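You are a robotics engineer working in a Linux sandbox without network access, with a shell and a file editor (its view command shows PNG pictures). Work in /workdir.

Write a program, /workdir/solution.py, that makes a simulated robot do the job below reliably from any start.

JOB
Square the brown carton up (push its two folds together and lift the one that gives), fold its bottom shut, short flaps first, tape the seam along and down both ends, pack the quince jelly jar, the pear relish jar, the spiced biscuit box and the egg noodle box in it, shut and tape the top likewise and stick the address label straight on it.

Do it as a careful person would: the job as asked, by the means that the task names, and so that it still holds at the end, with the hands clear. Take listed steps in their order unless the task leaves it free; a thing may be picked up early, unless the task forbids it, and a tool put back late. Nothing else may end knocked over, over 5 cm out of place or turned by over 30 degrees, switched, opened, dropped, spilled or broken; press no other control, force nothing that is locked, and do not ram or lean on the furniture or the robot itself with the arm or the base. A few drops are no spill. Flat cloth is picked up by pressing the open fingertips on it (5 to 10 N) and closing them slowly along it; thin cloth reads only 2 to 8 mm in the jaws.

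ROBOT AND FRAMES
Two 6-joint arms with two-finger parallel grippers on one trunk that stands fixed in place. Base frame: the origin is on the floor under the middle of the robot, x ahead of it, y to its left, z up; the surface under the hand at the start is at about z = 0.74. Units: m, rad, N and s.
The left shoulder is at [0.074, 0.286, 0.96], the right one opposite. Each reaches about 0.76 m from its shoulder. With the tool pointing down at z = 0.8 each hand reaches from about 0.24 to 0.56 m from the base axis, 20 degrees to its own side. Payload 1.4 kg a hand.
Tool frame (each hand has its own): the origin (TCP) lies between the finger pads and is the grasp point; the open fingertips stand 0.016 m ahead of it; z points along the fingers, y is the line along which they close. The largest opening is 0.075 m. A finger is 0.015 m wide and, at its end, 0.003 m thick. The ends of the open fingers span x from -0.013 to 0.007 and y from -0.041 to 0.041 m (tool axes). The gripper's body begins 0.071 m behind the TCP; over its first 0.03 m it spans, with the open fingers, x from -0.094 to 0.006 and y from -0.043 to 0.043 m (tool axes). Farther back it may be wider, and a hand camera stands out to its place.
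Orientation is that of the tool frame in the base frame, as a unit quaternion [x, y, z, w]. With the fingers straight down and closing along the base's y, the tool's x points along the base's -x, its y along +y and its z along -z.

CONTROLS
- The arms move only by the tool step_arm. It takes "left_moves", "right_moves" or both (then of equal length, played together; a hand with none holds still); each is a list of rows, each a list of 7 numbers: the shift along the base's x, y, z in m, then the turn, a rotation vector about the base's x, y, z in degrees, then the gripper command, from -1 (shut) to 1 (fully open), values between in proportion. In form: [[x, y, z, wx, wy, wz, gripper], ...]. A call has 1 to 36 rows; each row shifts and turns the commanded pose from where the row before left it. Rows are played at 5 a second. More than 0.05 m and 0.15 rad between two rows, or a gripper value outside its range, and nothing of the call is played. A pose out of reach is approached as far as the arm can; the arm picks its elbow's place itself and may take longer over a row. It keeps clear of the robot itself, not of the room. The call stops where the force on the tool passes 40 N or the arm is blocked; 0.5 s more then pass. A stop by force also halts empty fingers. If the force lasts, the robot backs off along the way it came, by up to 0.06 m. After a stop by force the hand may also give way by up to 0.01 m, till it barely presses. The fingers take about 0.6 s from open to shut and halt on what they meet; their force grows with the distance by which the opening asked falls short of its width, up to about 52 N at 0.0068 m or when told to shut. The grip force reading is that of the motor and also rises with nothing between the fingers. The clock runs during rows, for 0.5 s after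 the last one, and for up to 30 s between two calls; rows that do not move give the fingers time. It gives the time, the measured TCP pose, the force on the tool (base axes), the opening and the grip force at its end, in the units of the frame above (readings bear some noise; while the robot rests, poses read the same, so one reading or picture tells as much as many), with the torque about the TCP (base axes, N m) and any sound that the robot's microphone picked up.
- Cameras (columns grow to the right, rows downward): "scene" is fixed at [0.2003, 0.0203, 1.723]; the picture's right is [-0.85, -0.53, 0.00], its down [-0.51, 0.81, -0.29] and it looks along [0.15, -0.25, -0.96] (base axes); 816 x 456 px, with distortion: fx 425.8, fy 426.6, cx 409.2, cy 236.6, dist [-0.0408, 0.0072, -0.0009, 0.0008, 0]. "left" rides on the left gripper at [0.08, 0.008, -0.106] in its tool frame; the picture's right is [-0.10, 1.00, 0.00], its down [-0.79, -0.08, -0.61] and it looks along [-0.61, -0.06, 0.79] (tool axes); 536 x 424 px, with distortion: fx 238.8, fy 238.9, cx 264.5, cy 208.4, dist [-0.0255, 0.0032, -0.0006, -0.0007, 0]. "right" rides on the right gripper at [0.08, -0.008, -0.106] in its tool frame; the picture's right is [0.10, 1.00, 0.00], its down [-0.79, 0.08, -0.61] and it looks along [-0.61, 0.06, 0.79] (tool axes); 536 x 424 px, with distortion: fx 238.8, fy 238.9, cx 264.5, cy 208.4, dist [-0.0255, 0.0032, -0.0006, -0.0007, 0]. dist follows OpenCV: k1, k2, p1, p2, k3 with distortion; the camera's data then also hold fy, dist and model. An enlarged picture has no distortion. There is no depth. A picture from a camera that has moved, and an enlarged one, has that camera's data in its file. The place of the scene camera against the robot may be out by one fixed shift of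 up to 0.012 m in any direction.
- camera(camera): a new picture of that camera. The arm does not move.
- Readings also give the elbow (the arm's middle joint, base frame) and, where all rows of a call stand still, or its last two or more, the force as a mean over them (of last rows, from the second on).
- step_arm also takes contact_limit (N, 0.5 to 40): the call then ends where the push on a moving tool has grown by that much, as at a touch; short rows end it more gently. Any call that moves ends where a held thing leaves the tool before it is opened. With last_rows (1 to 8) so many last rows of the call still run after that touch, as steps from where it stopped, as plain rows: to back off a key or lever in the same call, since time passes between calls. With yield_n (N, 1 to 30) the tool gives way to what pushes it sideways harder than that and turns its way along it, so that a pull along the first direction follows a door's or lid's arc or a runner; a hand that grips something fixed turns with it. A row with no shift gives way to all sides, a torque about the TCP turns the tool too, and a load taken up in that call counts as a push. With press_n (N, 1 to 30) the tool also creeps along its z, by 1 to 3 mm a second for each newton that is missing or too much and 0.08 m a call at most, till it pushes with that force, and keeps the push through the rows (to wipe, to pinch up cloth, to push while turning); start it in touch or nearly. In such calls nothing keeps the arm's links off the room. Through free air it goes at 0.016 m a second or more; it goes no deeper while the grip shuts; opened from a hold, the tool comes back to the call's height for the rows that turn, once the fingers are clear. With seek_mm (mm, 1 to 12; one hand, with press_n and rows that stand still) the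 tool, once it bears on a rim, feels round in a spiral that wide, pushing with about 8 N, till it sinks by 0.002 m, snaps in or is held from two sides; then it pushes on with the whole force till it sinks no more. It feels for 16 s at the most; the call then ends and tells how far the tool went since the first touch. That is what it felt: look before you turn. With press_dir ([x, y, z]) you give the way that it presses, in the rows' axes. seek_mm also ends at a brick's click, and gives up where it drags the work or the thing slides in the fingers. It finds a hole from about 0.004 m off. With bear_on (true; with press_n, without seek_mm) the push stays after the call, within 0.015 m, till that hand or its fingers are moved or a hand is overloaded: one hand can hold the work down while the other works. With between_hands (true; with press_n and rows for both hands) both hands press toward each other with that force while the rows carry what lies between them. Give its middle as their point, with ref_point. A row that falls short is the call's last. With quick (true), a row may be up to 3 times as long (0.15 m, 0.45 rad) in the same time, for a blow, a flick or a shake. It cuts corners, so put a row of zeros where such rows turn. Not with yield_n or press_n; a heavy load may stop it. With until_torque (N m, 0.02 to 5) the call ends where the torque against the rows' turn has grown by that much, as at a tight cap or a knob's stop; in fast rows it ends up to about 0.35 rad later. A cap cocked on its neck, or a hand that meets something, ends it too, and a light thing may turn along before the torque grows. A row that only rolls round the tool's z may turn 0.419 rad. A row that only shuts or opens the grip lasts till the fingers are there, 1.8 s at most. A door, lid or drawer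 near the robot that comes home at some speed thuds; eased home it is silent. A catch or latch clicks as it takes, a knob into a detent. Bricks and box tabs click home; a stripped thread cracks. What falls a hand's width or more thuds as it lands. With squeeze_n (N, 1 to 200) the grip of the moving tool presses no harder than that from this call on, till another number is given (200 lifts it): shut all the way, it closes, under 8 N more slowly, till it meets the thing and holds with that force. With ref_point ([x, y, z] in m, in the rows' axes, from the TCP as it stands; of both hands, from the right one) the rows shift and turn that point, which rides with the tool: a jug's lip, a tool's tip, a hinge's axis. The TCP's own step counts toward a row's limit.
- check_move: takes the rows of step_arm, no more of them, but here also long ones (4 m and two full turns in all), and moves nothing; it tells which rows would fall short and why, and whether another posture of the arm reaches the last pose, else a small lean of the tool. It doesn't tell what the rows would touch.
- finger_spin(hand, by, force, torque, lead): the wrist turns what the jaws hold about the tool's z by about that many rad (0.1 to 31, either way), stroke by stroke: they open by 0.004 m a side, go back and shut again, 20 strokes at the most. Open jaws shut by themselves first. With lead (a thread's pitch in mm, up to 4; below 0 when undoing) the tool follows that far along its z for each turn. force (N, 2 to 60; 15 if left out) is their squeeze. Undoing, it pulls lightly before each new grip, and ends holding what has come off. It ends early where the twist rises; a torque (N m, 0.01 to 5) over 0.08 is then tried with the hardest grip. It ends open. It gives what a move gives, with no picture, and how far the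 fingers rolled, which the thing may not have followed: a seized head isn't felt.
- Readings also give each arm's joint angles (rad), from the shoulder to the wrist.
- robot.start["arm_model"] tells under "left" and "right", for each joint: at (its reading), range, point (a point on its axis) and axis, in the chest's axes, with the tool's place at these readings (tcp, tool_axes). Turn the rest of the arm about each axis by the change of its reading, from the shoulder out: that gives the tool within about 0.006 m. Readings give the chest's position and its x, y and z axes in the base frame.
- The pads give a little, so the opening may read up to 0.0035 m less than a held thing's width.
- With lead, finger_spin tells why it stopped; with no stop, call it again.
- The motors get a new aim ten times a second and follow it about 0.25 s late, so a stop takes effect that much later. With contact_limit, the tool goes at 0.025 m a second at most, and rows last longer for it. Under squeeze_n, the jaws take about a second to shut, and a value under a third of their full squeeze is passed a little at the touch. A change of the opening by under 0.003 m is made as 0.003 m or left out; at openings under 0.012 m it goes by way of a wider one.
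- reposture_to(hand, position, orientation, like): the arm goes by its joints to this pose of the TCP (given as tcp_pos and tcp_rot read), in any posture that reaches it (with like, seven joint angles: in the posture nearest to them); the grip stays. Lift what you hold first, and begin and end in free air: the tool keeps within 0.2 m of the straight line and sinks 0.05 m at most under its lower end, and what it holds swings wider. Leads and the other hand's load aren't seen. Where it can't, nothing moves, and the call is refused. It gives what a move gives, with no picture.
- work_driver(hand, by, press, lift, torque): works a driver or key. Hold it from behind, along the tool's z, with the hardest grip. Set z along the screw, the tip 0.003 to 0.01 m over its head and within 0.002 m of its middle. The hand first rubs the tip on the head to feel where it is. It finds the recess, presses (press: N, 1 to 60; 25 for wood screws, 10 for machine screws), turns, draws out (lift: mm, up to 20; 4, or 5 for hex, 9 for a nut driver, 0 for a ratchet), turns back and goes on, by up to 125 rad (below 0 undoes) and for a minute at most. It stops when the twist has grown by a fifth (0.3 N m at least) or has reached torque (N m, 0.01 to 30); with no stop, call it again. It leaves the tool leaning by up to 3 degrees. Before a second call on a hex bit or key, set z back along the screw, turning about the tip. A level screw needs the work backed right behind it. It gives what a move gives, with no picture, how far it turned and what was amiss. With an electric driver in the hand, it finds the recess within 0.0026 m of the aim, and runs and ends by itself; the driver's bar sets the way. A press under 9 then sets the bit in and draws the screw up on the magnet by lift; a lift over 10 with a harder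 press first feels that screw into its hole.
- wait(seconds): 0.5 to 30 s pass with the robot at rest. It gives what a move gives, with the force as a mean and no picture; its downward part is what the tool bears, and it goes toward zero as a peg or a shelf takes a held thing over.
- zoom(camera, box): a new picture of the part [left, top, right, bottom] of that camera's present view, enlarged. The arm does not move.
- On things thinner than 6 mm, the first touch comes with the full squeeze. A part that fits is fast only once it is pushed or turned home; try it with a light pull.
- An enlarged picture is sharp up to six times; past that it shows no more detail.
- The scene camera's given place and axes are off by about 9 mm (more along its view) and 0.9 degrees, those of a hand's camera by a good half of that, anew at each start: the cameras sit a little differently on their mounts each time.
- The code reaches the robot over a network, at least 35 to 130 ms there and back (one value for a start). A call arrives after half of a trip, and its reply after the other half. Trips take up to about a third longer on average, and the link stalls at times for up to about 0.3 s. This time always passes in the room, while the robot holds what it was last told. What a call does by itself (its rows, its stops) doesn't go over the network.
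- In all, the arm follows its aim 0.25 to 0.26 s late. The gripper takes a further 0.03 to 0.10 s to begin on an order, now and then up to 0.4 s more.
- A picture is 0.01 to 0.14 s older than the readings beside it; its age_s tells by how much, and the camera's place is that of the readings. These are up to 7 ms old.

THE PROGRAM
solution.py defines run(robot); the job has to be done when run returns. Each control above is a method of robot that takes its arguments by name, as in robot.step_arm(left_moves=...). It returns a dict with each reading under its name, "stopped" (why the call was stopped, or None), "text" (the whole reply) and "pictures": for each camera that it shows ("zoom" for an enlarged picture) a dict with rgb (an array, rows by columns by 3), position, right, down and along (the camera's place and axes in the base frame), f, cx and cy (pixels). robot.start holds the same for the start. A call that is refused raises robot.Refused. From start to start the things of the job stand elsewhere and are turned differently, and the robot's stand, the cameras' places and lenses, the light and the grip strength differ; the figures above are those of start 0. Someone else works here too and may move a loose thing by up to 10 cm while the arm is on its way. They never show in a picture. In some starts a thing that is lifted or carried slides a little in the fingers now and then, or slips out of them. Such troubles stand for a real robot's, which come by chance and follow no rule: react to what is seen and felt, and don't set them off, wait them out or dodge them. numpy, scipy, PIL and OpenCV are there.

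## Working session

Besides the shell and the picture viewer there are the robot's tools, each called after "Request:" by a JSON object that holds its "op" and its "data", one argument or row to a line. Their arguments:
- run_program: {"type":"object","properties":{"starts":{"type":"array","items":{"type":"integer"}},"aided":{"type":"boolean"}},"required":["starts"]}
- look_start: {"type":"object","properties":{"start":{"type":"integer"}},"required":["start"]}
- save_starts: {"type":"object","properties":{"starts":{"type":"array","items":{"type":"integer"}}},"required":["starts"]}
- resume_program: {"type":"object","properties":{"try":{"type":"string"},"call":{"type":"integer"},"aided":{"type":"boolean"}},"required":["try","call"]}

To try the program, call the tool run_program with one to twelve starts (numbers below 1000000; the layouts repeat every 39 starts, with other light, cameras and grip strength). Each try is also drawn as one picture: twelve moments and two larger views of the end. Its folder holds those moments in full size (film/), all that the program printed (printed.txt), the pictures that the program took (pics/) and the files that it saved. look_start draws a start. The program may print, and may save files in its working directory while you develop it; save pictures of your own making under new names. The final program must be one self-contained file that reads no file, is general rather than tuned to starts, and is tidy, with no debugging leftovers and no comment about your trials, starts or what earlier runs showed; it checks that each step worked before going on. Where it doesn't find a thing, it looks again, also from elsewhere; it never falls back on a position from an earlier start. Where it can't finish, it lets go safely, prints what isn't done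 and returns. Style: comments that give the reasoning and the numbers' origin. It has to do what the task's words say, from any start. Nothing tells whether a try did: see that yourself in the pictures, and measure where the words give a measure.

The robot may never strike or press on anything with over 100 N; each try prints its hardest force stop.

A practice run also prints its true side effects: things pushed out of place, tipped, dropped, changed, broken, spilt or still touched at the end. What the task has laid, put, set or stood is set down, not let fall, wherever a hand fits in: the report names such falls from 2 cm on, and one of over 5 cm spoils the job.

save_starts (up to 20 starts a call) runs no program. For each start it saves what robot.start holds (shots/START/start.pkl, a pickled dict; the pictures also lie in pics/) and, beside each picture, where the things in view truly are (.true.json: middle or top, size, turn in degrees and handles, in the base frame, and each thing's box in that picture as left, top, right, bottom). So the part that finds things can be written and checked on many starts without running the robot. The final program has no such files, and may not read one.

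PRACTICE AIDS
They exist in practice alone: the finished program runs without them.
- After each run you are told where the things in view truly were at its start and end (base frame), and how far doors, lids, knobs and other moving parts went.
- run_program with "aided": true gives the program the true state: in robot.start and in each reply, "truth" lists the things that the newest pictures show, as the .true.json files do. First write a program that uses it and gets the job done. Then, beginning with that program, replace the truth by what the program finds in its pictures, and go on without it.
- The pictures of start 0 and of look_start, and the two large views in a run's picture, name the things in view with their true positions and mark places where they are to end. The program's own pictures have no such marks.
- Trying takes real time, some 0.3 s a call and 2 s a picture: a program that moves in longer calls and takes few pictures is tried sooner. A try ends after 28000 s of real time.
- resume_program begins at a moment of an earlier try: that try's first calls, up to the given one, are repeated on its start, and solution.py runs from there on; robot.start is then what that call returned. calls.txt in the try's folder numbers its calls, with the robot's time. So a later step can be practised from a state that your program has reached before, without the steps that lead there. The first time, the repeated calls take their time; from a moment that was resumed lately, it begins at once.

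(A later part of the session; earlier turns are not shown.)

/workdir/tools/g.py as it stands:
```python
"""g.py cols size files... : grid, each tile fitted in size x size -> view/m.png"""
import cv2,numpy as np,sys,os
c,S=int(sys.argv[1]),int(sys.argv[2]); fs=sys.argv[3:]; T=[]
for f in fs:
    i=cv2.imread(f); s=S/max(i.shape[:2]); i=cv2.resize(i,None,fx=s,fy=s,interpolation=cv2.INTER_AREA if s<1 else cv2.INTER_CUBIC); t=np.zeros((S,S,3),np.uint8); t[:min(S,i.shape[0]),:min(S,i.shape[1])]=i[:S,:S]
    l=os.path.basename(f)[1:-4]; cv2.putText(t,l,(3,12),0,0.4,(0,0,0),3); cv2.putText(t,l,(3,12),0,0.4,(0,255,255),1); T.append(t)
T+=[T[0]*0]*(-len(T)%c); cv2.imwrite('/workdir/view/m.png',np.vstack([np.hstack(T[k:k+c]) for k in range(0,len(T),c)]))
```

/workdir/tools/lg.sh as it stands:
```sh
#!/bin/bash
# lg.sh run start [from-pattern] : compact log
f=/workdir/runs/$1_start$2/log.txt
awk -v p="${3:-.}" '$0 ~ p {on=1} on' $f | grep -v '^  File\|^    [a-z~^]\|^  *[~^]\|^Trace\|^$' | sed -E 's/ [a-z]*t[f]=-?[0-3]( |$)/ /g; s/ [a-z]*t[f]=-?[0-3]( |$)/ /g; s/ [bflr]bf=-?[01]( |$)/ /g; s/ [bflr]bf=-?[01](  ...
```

View /workdir/view/m.png

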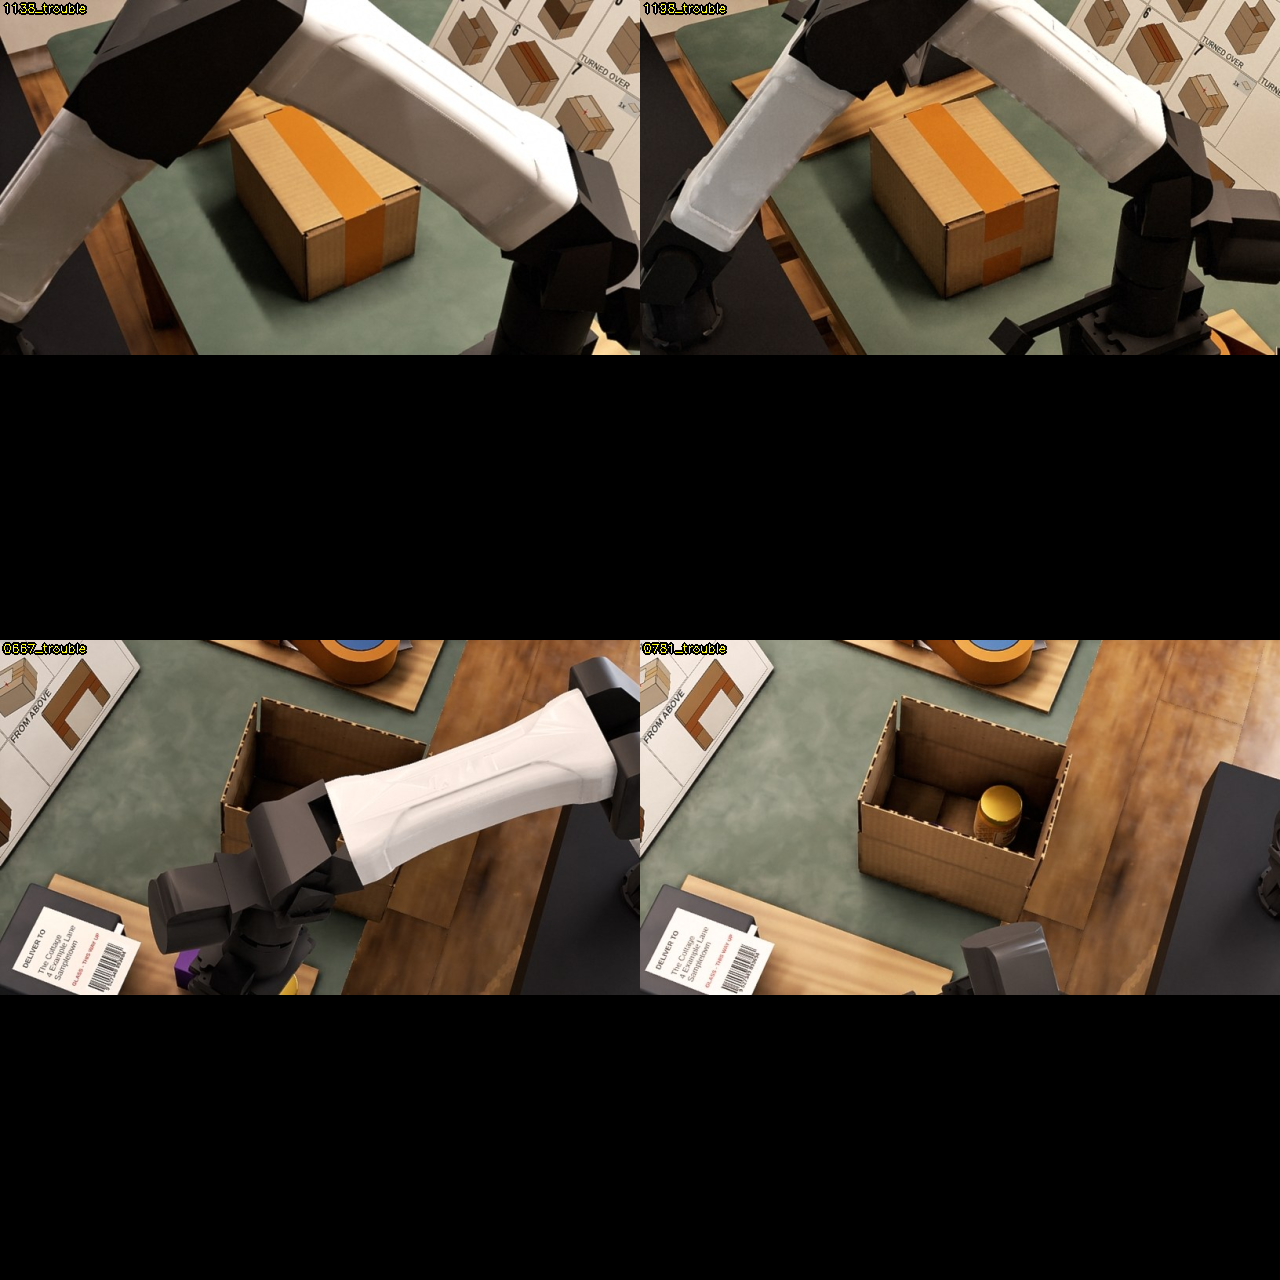

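```bash
cd /workdir; sed -n 300,303p runs/056_start94/calls.txt | cut -c1-400; ls runs/056_start94/pics | wc -l; W=200 tools/lg.sh 056 50 | sed -n 2,40p | cut -c1-200; ls runs/056_start94/pics | tail -22 | grep png | tr '\n' ' '
```

```text
300 515.0 s step_arm
301 516.4 s step_arm
302 516.4 s zoom
303 517.5 s step_arm
690
[36 64s] choose r 1.37 #1/20 az=6 tilt=5 x=[-0.8 0.6 -0.1] 0.0s <slide_to_board:1556>
[39 90s] SEE q=0.63 n=2 0s d=[-2. 1.] p=[0.348 -0.364 0.746] yaw=-64.2 skew=88.0 | C=[0.353, -0.291, 0.742] yaw=-66 tilt=0 lw=2 <carton_moved:1518>
[46 99s] SEE q=0.69 n=2 0s d=[-20. -8.] p=[0.384 -0.27 0.746] yaw=-78.8 skew=88.0 | C=[0.415, -0.209, 0.742] yaw=-81 tilt=0 lw=2 <slide_to_board:1567>
[46 99s] choose r 1.39 #1/20 az=20 tilt=5 x=[-0.9 0.4 -0.1] 0.0s <slide_to_board:1556>
[49 102s] SEE q=0.70 n=2 0s d=[0. -1.] p=[0.385 -0.271 0.746] yaw=-78.7 skew=88.0 | C=[0.415, -0.209, 0.742] yaw=-81 tilt=0 lw=2 <carton_moved:1518>
[56 108s] SEE q=0.69 n=2 0s d=[-15. -1.] p=[0.392 -0.266 0.746] yaw=-77.5 skew=88.0 | C=[0.421, -0.204, 0.742] yaw=-80 tilt=0 lw=2 <slide_to_board:1567>
[56 108s] choose r 1.40 #4/8 az=59 tilt=28 x=[-0.9 -0.2 -0.3] 0.0s <push_folds:1629>
[64 119s] SEE q=0.71 n=2 0s d=[3. -1.] p=[0.395 -0.267 0.745] yaw=-76.5 skew=88.5 | C=[0.423, -0.202, 0.742] yaw=-79 tilt=0 lw=2 <push_folds:1636>
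[64 119s] choose l 0.23 #100/602 az=-36 tilt=40 x=[-0.4 0.7 -0.6] 0.2s s0:touch7 0.003, s0:touch5 0.003, s1:mate 0.005 <pin_lower_flap:1599>
[74 151s] NOTE pushed l: F=[4.1 -0. -5.9] err=[-5. -0. -0.] w=0.0000 r: F=[0.8 15.6 -9.4] err=[36. -76. 22.] w=0.0749 C=[0.425, -0.186, 0.797] yaw=-76 tilt=35 bbf=2 lw=2 rbf=-2
[79 156s] SEE q=0.59 n=3 1s d=[5. 3.] p=[0.4 -0.264 0.746] yaw=-79.1 skew=88.1 | C=[0.43, -0.203, 0.742] yaw=-82 tilt=0 lw=2 <open_carton:1660>
[82 156s] SEE q=0.60 n=3 0s d=[-0. -1.] p=[0.399 -0.265 0.745] yaw=-78.9 skew=88.3 | C=[0.43, -0.203, 0.742] yaw=-82 tilt=0 lw=2 <open_carton:1661>
[82 156s] choose r 1.40 #4/8 az=58 tilt=28 x=[-0.9 -0.2 -0.3] 0.0s <push_folds:1629>
[88 164s] SEE q=0.61 n=3 0s d=[2. 2.] p=[0.401 -0.262 0.745] yaw=-78.2 skew=88.5 | C=[0.431, -0.2, 0.742] yaw=-81 tilt=0 lw=2 <push_folds:1636>
[88 164s] choose l 0.57 #163/602 az=-28 tilt=40 x=[-0.3 0.8 -0.6] 0.2s s0:touch7 0.007, s0:touch5 0.007, s1:mate 0.009 <pin_lower_flap:1599>
[97 188s] NOTE pushed l: F=[3.4 0.6 -5.1] err=[-4. 0. -0.] w=0.0000 r: F=[0.3 14.4 -9.4] err=[38. -69. 26.] w=0.0749 C=[0.434, -0.181, 0.797] yaw=-77 tilt=36 lw=2
[102 193s] SEE q=0.64 n=3 1s d=[2. 2.] p=[0.403 -0.261 0.746] yaw=-79.1 skew=88.2 | C=[0.434, -0.201, 0.742] yaw=-82 tilt=0 lw=2 <open_carton:1660>
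[105 193s] SEE q=0.62 n=3 0s d=[-0. -0.] p=[0.403 -0.261 0.746] yaw=-79.1 skew=88.1 | C=[0.434, -0.201, 0.742] yaw=-82 tilt=0 lw=2 <open_carton:1661>
[105 193s] choose r 1.40 #4/8 az=58 tilt=28 x=[-0.9 -0.2 -0.3] 0.0s <push_folds:1629>
[114 204s] SEE q=0.56 n=3 0s d=[1. 2.] p=[0.405 -0.258 0.746] yaw=-78.3 skew=87.8 | C=[0.435, -0.198, 0.742] yaw=-81 tilt=0 lw=2 <push_folds:1636>
[114 204s] choose l 0.57 #163/602 az=-28 tilt=40 x=[-0.3 0.8 -0.6] 0.3s s0:touch7 0.007, s0:touch5 0.007, s1:chest+12 0.015 <pin_lower_flap:1599>
[123 228s] NOTE pushed l: F=[3.5 0.5 -5.1] err=[-4. -0. -0.] w=0.0000 r: F=[0. 14.4 -9. ] err=[39. -70. 26.] w=0.0749 C=[0.437, -0.17, 0.807] yaw=-78 tilt=44 lw=2
[128 233s] SEE q=0.57 n=3 1s d=[1. -2.] p=[0.406 -0.261 0.746] yaw=-82.0 skew=87.6 | C=[0.44, -0.203, 0.742] yaw=-85 tilt=0 lw=2 <open_carton:1660>
[131 233s] SEE q=0.57 n=3 0s d=[0. -0.] p=[0.406 -0.261 0.746] yaw=-82.0 skew=87.7 | C=[0.44, -0.203, 0.742] yaw=-85 tilt=0 lw=2 <open_carton:1661>
[131 233s] choose r 1.40 #4/8 az=55 tilt=28 x=[-0.9 -0.1 -0.3] 0.0s <push_folds:1629>
[137 240s] SEE q=0.58 n=3 0s d=[4. 2.] p=[0.411 -0.259 0.746] yaw=-79.7 skew=88.2 | C=[0.443, -0.198, 0.742] yaw=-83 tilt=0 lw=2 <push_folds:1636>
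[137 240s] choose l 0.69 #235/602 az=-20 tilt=40 x=[-0.3 0.8 -0.5] 0.3s s0:touch5 0.008, s0:touch7 0.009, s1:chest+12 0.013 <pin_lower_flap:1599>
[147 268s] NOTE pushed l: F=[3.6 0.5 -5.5] err=[-4. -2. -1.] w=0.0000 r: F=[-1.5 8. -4.7] err=[28. -30. 19.] w=0.0749 C=[0.45, -0.165, 0.806] yaw=-78 tilt=43 lw=2
[152 273s] SEE q=0.60 n=3 1s d=[-0. 0.] p=[0.41 -0.259 0.746] yaw=-83.1 skew=87.8 | C=[0.445, -0.202, 0.742] yaw=-86 tilt=0 lw=2 <open_carton:1660>
[155 273s] SEE q=0.62 n=3 0s d=[-0. 0.] p=[0.41 -0.258 0.746] yaw=-83.1 skew=88.0 | C=[0.445, -0.202, 0.742] yaw=-86 tilt=0 lw=2 <open_carton:1661>
[155 273s] TROUBLE Traceback (most recent call last): | File "solution.py", line 2803, in carry_out | step(shop) | ~~~~^^^^^^ | File "solution.py", line 1663, in open_carton | raise Trouble("the flat 
[156 273s] NOTE trouble l: F=[0.2 -0.4 -0. ] err=[-0. 1. -8.] w=0.0000 r: F=[0. -0.1 0.2] err=[-2. -0. -1.] w=0.0746 C=[0.445, -0.202, 0.742] yaw=-86 tilt=0 lw=2
[162 289s] SEE q=0.80 n=2 1s d=[-2. 1.] p=[0.408 -0.257 0.747] yaw=-83.5 skew=87.4 folds=[0, -1, 7, -2] | C=[0.445, -0.202, 0.742] yaw=-86 tilt=0 <take_stock:2786>
[162 289s] choose l 1.40 #31/60 az=-58 tilt=45 x=[-0.4 0.6 -0.7] 0.0s <face:1388>
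[166 297s] SEE q=0.78 n=3 1s d=[0. -1.] p=[0.408 -0.258 0.746] yaw=-83.4 skew=87.9 folds=[-2, 2, 5, -3] | C=[0.445, -0.202, 0.742] yaw=-86 tilt=0 lw=2 <take_stock:2789>
[168 297s] FIND the biscuit box q=0.84 [0.433 -0.023 104.491] moved [-2. 11. -0.] <find_goods:2540>
[169 297s] FIND the noodle box q=0.87 [0.406 0.083 104.865] moved [-4. 12. 2.] <find_goods:2540>
[170 297s] FIND a jar q=0.66 [0.49 0.095 0. ] moved [-5. 13. 0.] <find_goods:2540>
[172 297s] FIND a jar q=0.53 [0.513 0.002 0. ] moved [-1. 14. 0.] <find_goods:2540>
908_left.png 909_right.png 910_zoom.png 911_zoom.png 913_zoom.png 914_left.png 916_zoom.png 917_left.png 919_zoom.png 920_left.png 921_zoom.png 
```

```bash
cd /workdir; for s in 82 88; do grep -B14 "has not stuck" runs/056_start$s/log.txt | grep -E "ROLL|HELD|heard|SOUND|rip" | cut -c1-150 | head -12; echo; done; W=170 tools/lg.sh 056 88 | grep -B22 -m1 TROUBLE; W=170 tools/lg.sh 056 116 | grep -B4 -A2 "row 2 (left"
```

```text
[417 660s] ROLL [  0.108  -0.038 116.     -5.5     0.   ] [ 0.105 -0.001 -0.039] [-3.9 -2.3  1.6]
[418 661s]    SOUND rip <roll:2167 tape_end:2247>
[418 661s] ROLL [  0.108  -0.028 116.     -5.5     0.   ] [ 0.105  0.    -0.026] [-4.4 -1.6  0.8]
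[419 662s] ROLL [  0.108  -0.018 116.     -5.5     0.   ] [ 0.104  0.001 -0.016] [-4.5 -1.9  0.7]
[420 663s] ROLL [  0.108  -0.008 116.     -5.5     0.   ] [ 0.066 -0.017  0.009] [ 0.3 -1.9  0.8]
[422 664s] ROLL [  0.108  -0.008 116.     -2.      0.   ] [ 0.084 -0.005  0.005] [ 2.6 -3.3  2. ]
[424 669s] ROLL [ 0.088  0.026 60.     0.     0.   ] [0.085 0.004 0.031] [ 0.1 -0.7 -0.6]
[427 672s]    SOUND rip, rip <roll:2167 tape_end:2255>
[427 672s] ROLL [ 0.05   0.012 60.     0.    -7.   ] [ 0.051 -0.002  0.003] [-0.1 -0.8 -4.7]
[428 674s] ROLL [ 0.05   0.032 60.     0.     0.   ] [0.046 0.004 0.034] [ 0.2 -1.1  0.2]
[429 677s]    SOUND snap <cut:2184 tape_end:2257>

[303 513s] ROLL [  0.108  -0.038 116.     -5.5     0.   ] [ 0.104 -0.001 -0.038] [-4.7 -1.   0.5]
[304 514s] ROLL [  0.108  -0.028 116.     -5.5     0.   ] [ 0.103 -0.001 -0.028] [-4.4 -1.4  0.7]
[305 516s]    SOUND rip <roll:2167 tape_end:2247>
[305 516s] ROLL [  0.108  -0.018 116.     -5.5     0.   ] [ 0.103 -0.001 -0.02 ] [-4.4 -1.5  0.8]
[306 517s] ROLL [  0.108  -0.008 116.     -5.5     0.   ] [ 0.069 -0.015  0.007] [-3.   1.1 -2.2]
[308 518s] ROLL [  0.108  -0.008 116.     -2.      0.   ] [ 0.084 -0.006  0.005] [ 0.4 -0.2 -1. ]
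[310 523s] ROLL [ 0.088  0.026 60.     0.     0.   ] [0.085 0.005 0.035] [ 0.2  0.2 -1. ]
[313 526s]    SOUND rip, rip <roll:2167 tape_end:2255>
[313 526s] ROLL [ 0.05   0.012 60.     0.    -7.   ] [ 0.056 -0.009  0.003] [-0.1  0.6 -5.9]
[314 528s] ROLL [ 0.05   0.032 60.     0.     0.   ] [0.048 0.004 0.042] [ 0.5  1.2 -1.7]
[315 531s]    SOUND snap <cut:2184 tape_end:2257>
[487 797s] ROLL [  0.108  -0.038 116.     -5.5     0.   ] [ 0.102 -0.003 -0.035] [-3.4 -2.   1.9]

[279 488s] == ck tape_seam
[280 490s] choose l 1.34 #9/24 az=-85 tilt=45 x=[-1. -0.1 0. ] 0.0s <brace:2224>
[283 494s] SEE q=0.47 n=2 0s d=[-1. -0.] p=[0.412 -0.157 0.91 ] yaw=-84.6 skew=1.7 folds=[90, 90, 90, 90] | C=[0.345, -0.17, 0.859] yaw=-87 tilt=90 bbf=90 fbf=90 lbf=90 l
[291 502s] SEE q=0.46 n=2 0s d=[1. -4.] p=[0.413 -0.162 0.91 ] yaw=-85.7 skew=1.7 folds=[90, 90, 90, 90] | C=[0.345, -0.173, 0.859] yaw=-87 tilt=90 bbf=90 fbf=90 lbf=90 l
[295 504s] HELD q=0.41 n=3 slid=[0.1 0.4 -0.5] +-[1. 1.7 1. ] w=0.0218 F=[-1.5 -0.2 -0.5] <_held:2965>
[300 510s] SOUND rip <roll:2167 tape_end:2244>
[300 510s] ROLL [0.108 -0.048 116. -2. 0. ] [0.103 -0.002 -0.047] [-1.1 -0.5 0.5]
[302 512s] ROLL [0.108 -0.048 116. -5.5 0. ] [0.104 -0.001 -0.045] [-4.3 -1.1 1. ]
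[303 513s] ROLL [0.108 -0.038 116. -5.5 0. ] [0.104 -0.001 -0.038] [-4.7 -1. 0.5]
[304 514s] ROLL [0.108 -0.028 116. -5.5 0. ] [0.103 -0.001 -0.028] [-4.4 -1.4 0.7]
[305 516s] SOUND rip <roll:2167 tape_end:2247>
[305 516s] ROLL [0.108 -0.018 116. -5.5 0. ] [0.103 -0.001 -0.02 ] [-4.4 -1.5 0.8]
[306 517s] ROLL [0.108 -0.008 116. -5.5 0. ] [0.069 -0.015 0.007] [-3. 1.1 -2.2]
[307 517s] NOTE wall l: F=[0.4 -4.1 -6.7] err=[1. 1. -1.] w=0.0383 r: F=[-1.4 1. -1.7] err=[-3. 26. 3.] w=0.0218 C=[0.345, -0.175, 0.859] yaw=-87 tilt=90 bbf=90 fbf=90 lb
[308 518s] ROLL [0.108 -0.008 116. -2. 0. ] [0.084 -0.006 0.005] [0.4 -0.2 -1. ]
[310 523s] ROLL [0.088 0.026 60. 0. 0. ] [0.085 0.005 0.035] [0.2 0.2 -1. ]
[312 523s] SEE q=0.54 n=2 0s d=[2. -4.] p=[0.415 -0.165 0.91 ] yaw=-85.4 skew=1.7 folds=[90, 90, 90, 90] | C=[0.345, -0.176, 0.859] yaw=-87 tilt=90 bbf=90 fbf=90 lbf=90 l
[313 526s] SOUND rip, rip <roll:2167 tape_end:2255>
[313 526s] ROLL [0.05 0.012 60. 0. -7. ] [0.056 -0.009 0.003] [-0.1 0.6 -5.9]
[314 528s] ROLL [0.05 0.032 60. 0. 0. ] [0.048 0.004 0.042] [0.5 1.2 -1.7]
[315 531s] SOUND snap <cut:2184 tape_end:2257>
[318 534s] NOTE end l: F=[0.1 -0.3 -0.1] err=[1. 1. -2.] w=0.0380 r: F=[-0.4 -0.3 -1.2] err=[-2. -2. 15.] w=0.0218 C=[0.345, -0.176, 0.859] yaw=-87 tilt=90 bbf=90 fbf=90 
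[318 534s] TROUBLE Traceback (most recent call last): | File "solution.py", line 2803, in carry_out | step(shop) | ~~~~^^^^^^ | File "solution.py", line 2262, in tape_end
[886 1440s] SOUND rip <roll:2167 tape_end:2255>
[886 1440s] ROLL [0.05 0.012 60. 0. -7. ] [0.054 -0.006 0.007] [0.7 1.9 -8.3]
[887 1442s] ROLL [0.05 0.032 60. 0. 0. ] [0.048 0.004 0.039] [1.3 2.4 -3.3]
[888 1445s] SOUND snap <cut:2184 tape_end:2257>
[890 1448s] STOP stopped in row 2 (left hand): the held thing left the tool; the commanded pose is now the measured one <tape_end:2259 carry_out:2803>
[890 1448s] TROUBLE if grip is None else {arm: grip}, **options) | ^^^^^^^^^^^^^^^^^^^^^^^^^^^^^^^^^^^^^^^^^^^^^^^^^ | File "solution.py", line 352, in play | raise Stopp
[891 1448s] NOTE trouble l: F=[0. -0. -0.] err=[0. 0. 0.] w=0.0392 r: F=[0. -0. -0.] err=[0. 0. 0.] w=0.0219 C=[0.351, -0.24, 0.792] yaw=91 tilt=90 bbf=90 btf=90 fbf=90 f
```

```bash
cd /workdir; grep -h -A3 "pin_lower_flap" runs/056_start{106,109,81,82,85,88,91,94,98,114,116}/log.txt | grep -E "choose l|pushed" | cut -c1-175 | sed 's/w=0.07.. //'; echo; grep -h "ROLL \[  0.108  -0.008 116.     -5.5" runs/056_start*/log.txt | awk '{print $10,$11,$12,$13}' | tr -d '[]' | awk '{print $1}' | sort | uniq -c | tr '\n' ';'; python3 tools/g.py 2 640 runs/056_start50/k0074_pushed.jpg runs/056_start94/pics/914_left.png runs/056_start94/pics/917_left.png runs/056_start94/pics/916_zoom.png
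```

```text
[94 152s] choose l 1.17 #468/602 az=-10 tilt=40 x=[0.4 0.9 0.2] 0.5s  <pin_lower_flap:1599>
[104 184s] NOTE pushed  l: F=[ 1.  -0.1 -3.1] err=[ 4.  2. -3.] w=0.0000 r: F=[-0.6 -0.7  1.1] err=[ 2. 11.  3.]  bbf=0 btf=0 bw=178 fbf=-0 ftf=0 lbf=0 ltf=0 lw=2 rbf
[133 213s] choose l 1.19 #386/602 az=-17 tilt=40 x=[0.4 0.9 0.1] 0.5s  <pin_lower_flap:1599>
[143 238s] NOTE pushed  l: F=[ 1.8  0.2 -3.3] err=[ 2. -1. -2.] w=0.0000 r: F=[-0.7  1.2  2.4] err=[-3. -0. -4.]  C=[0.494, -0.12, 0.748] yaw=-94 tilt=2 bbf=0 btf=0 b
[74 137s] choose l 1.08 #461/602 az=-6 tilt=35 x=[0.3 0.9 0.1] 0.5s  <pin_lower_flap:1599>
[85 170s] NOTE pushed  l: F=[ 3.6  0.6 -4.8] err=[-1. -8. -0.] w=0.0000 r: F=[-0.1  1.8  0.1] err=[2. 1. 1.]  C=[0.485, -0.001, 0.744] yaw=-96 tilt=0 bbf=0 btf=0 bw=8
[54 108s] choose l 1.09 #461/602 az=-1 tilt=35 x=[0.2 1.  0.1] 0.5s  <pin_lower_flap:1599>
[64 139s] NOTE pushed  l: F=[ 2.1  1.3 -4.5] err=[  5. -12.   2.] w=0.0000 r: F=[0.1 2.1 0.2] err=[-1. -2. -2.]  C=[0.471, -0.15, 0.747] yaw=-89 tilt=3 bbf=0 btf=0 bw
[54 109s] choose l 1.10 #460/602 az=-6 tilt=35 x=[0.4 0.9 0.2] 2.5s  <pin_lower_flap:1599>
[64 140s] NOTE pushed  l: F=[ 0.6  0.5 -2.5] err=[ 5. -4. -1.] w=0.0000 r: F=[ 0.4  2.2 -0.3] err=[-1.  0.  2.]  C=[0.49, -0.011, 0.747] yaw=-92 tilt=1 bbf=0 btf=0 bw
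[54 110s] choose l 1.09 #461/602 az=-2 tilt=35 x=[0.2 1.  0.1] 0.5s  <pin_lower_flap:1599>
[62 139s] NOTE pushed  l: F=[ 2.1  0.8 -3.7] err=[ 3. -7.  0.] w=0.0000 r: F=[0.3 1.8 0.6] err=[-2.  1. -2.]  C=[0.466, -0.062, 0.748] yaw=-87 tilt=2 bbf=0 btf=0 bw=8
[52 111s] choose l 1.09 #461/602 az=3 tilt=35 x=[0.2 1.  0.1] 2.2s  <pin_lower_flap:1599>
[63 145s] NOTE pushed  l: F=[ 2.7  1.2 -3.7] err=[-1. -5. -1.] w=0.0000 r: F=[-0.4  1.6  1. ] err=[-2. -2. -4.]  C=[0.48, -0.03, 0.748] yaw=-88 tilt=4 bbf=0 btf=0 bw=
[74 128s] choose l 1.16 #469/602 az=-3 tilt=40 x=[0.2 1.  0.1] 0.5s  <pin_lower_flap:1599>
[85 160s] NOTE pushed  l: F=[ 1.2  0.7 -2.8] err=[ 4. -4. -1.] w=0.0000 r: F=[-0.6  1.7  1. ] err=[-1. -1. -1.]  C=[0.495, -0.07, 0.748] yaw=-87 tilt=2 bbf=0 btf=0 bw
[54 112s] choose l 1.08 #330/602 az=-18 tilt=50 x=[-0.2  0.8 -0.5] 0.2s  <pin_lower_flap:1599>
[65 145s] NOTE pushed  l: F=[ 3.2  0.2 -6.1] err=[-3. -0. -2.] w=0.0000 r: F=[ 3.5 13.1 -9.6] err=[ 35. -69.  34.]  C=[0.496, -0.23, 0.768] yaw=-90 tilt=16 bbf=0 btf=
[82 160s] choose l 1.05 #352/768 az=-30 tilt=50 x=[ 0.2  0.9 -0.4] 0.3s  <pin_lower_flap:1599>
[88 179s] NOTE pushed  l: F=[-0.7  1.1 -7.2] err=[-1. -5. -1.] w=0.0000 r: F=[0.  1.8 1.4] err=[-3. -1. -5.]  C=[0.498, -0.234, 0.745] yaw=-92 tilt=1 bbf=0 btf=0 bw=8
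[51 107s] choose l 1.12 #377/602 az=-5 tilt=35 x=[0.3 0.9 0.1] 0.6s  <pin_lower_flap:1599>
[61 138s] NOTE pushed  l: F=[ 0.3  1.4 -2.6] err=[ 6. -4. -0.] w=0.0000 r: F=[-0.3  1.4  1. ] err=[-2.  0. -2.]  C=[0.469, -0.064, 0.746] yaw=-83 tilt=2 bbf=0 btf=0 b
[63 116s] choose l 1.10 #460/602 az=-3 tilt=35 x=[0.3 0.9 0.2] 2.3s  <pin_lower_flap:1599>
[71 145s] NOTE pushed  l: F=[ 3.4  0.5 -4.2] err=[-3. -5. -3.] w=0.0000 r: F=[-0.9  1.3  2. ] err=[-2. -1. -4.]  C=[0.467, -0.14, 0.745] yaw=-93 tilt=1 bbf=0 btf=0 bw
[93 162s] choose l 1.12 #377/602 az=-17 tilt=35 x=[0.5 0.9 0.1] 0.4s  <pin_lower_flap:1599>
[104 195s] NOTE pushed  l: F=[ 3.   0.3 -4.6] err=[-1. -5. -1.] w=0.0000 r: F=[-1.2  1.1  2.1] err=[-1.  1. -2.]  C=[0.46, -0.188, 0.747] yaw=-97 tilt=2 bbf=0 btf=0 b

      2 0.061;      1 0.062;      3 0.063;      2 0.064;      7 0.065;      4 0.066;      2 0.067;      3 0.068;      2 0.069;      1 0.07;      1 0.071;      1 0.081;      1 0.084;      1 0.091;      1 0.095;      1 0.096;      1 0.097;      1 0.098;      2 0.099;      1 0.1;      1 0.101;      1 0.103;      2 0.104;      1 0.105;      2 0.106;      2 0.107;      1 0.111;
```

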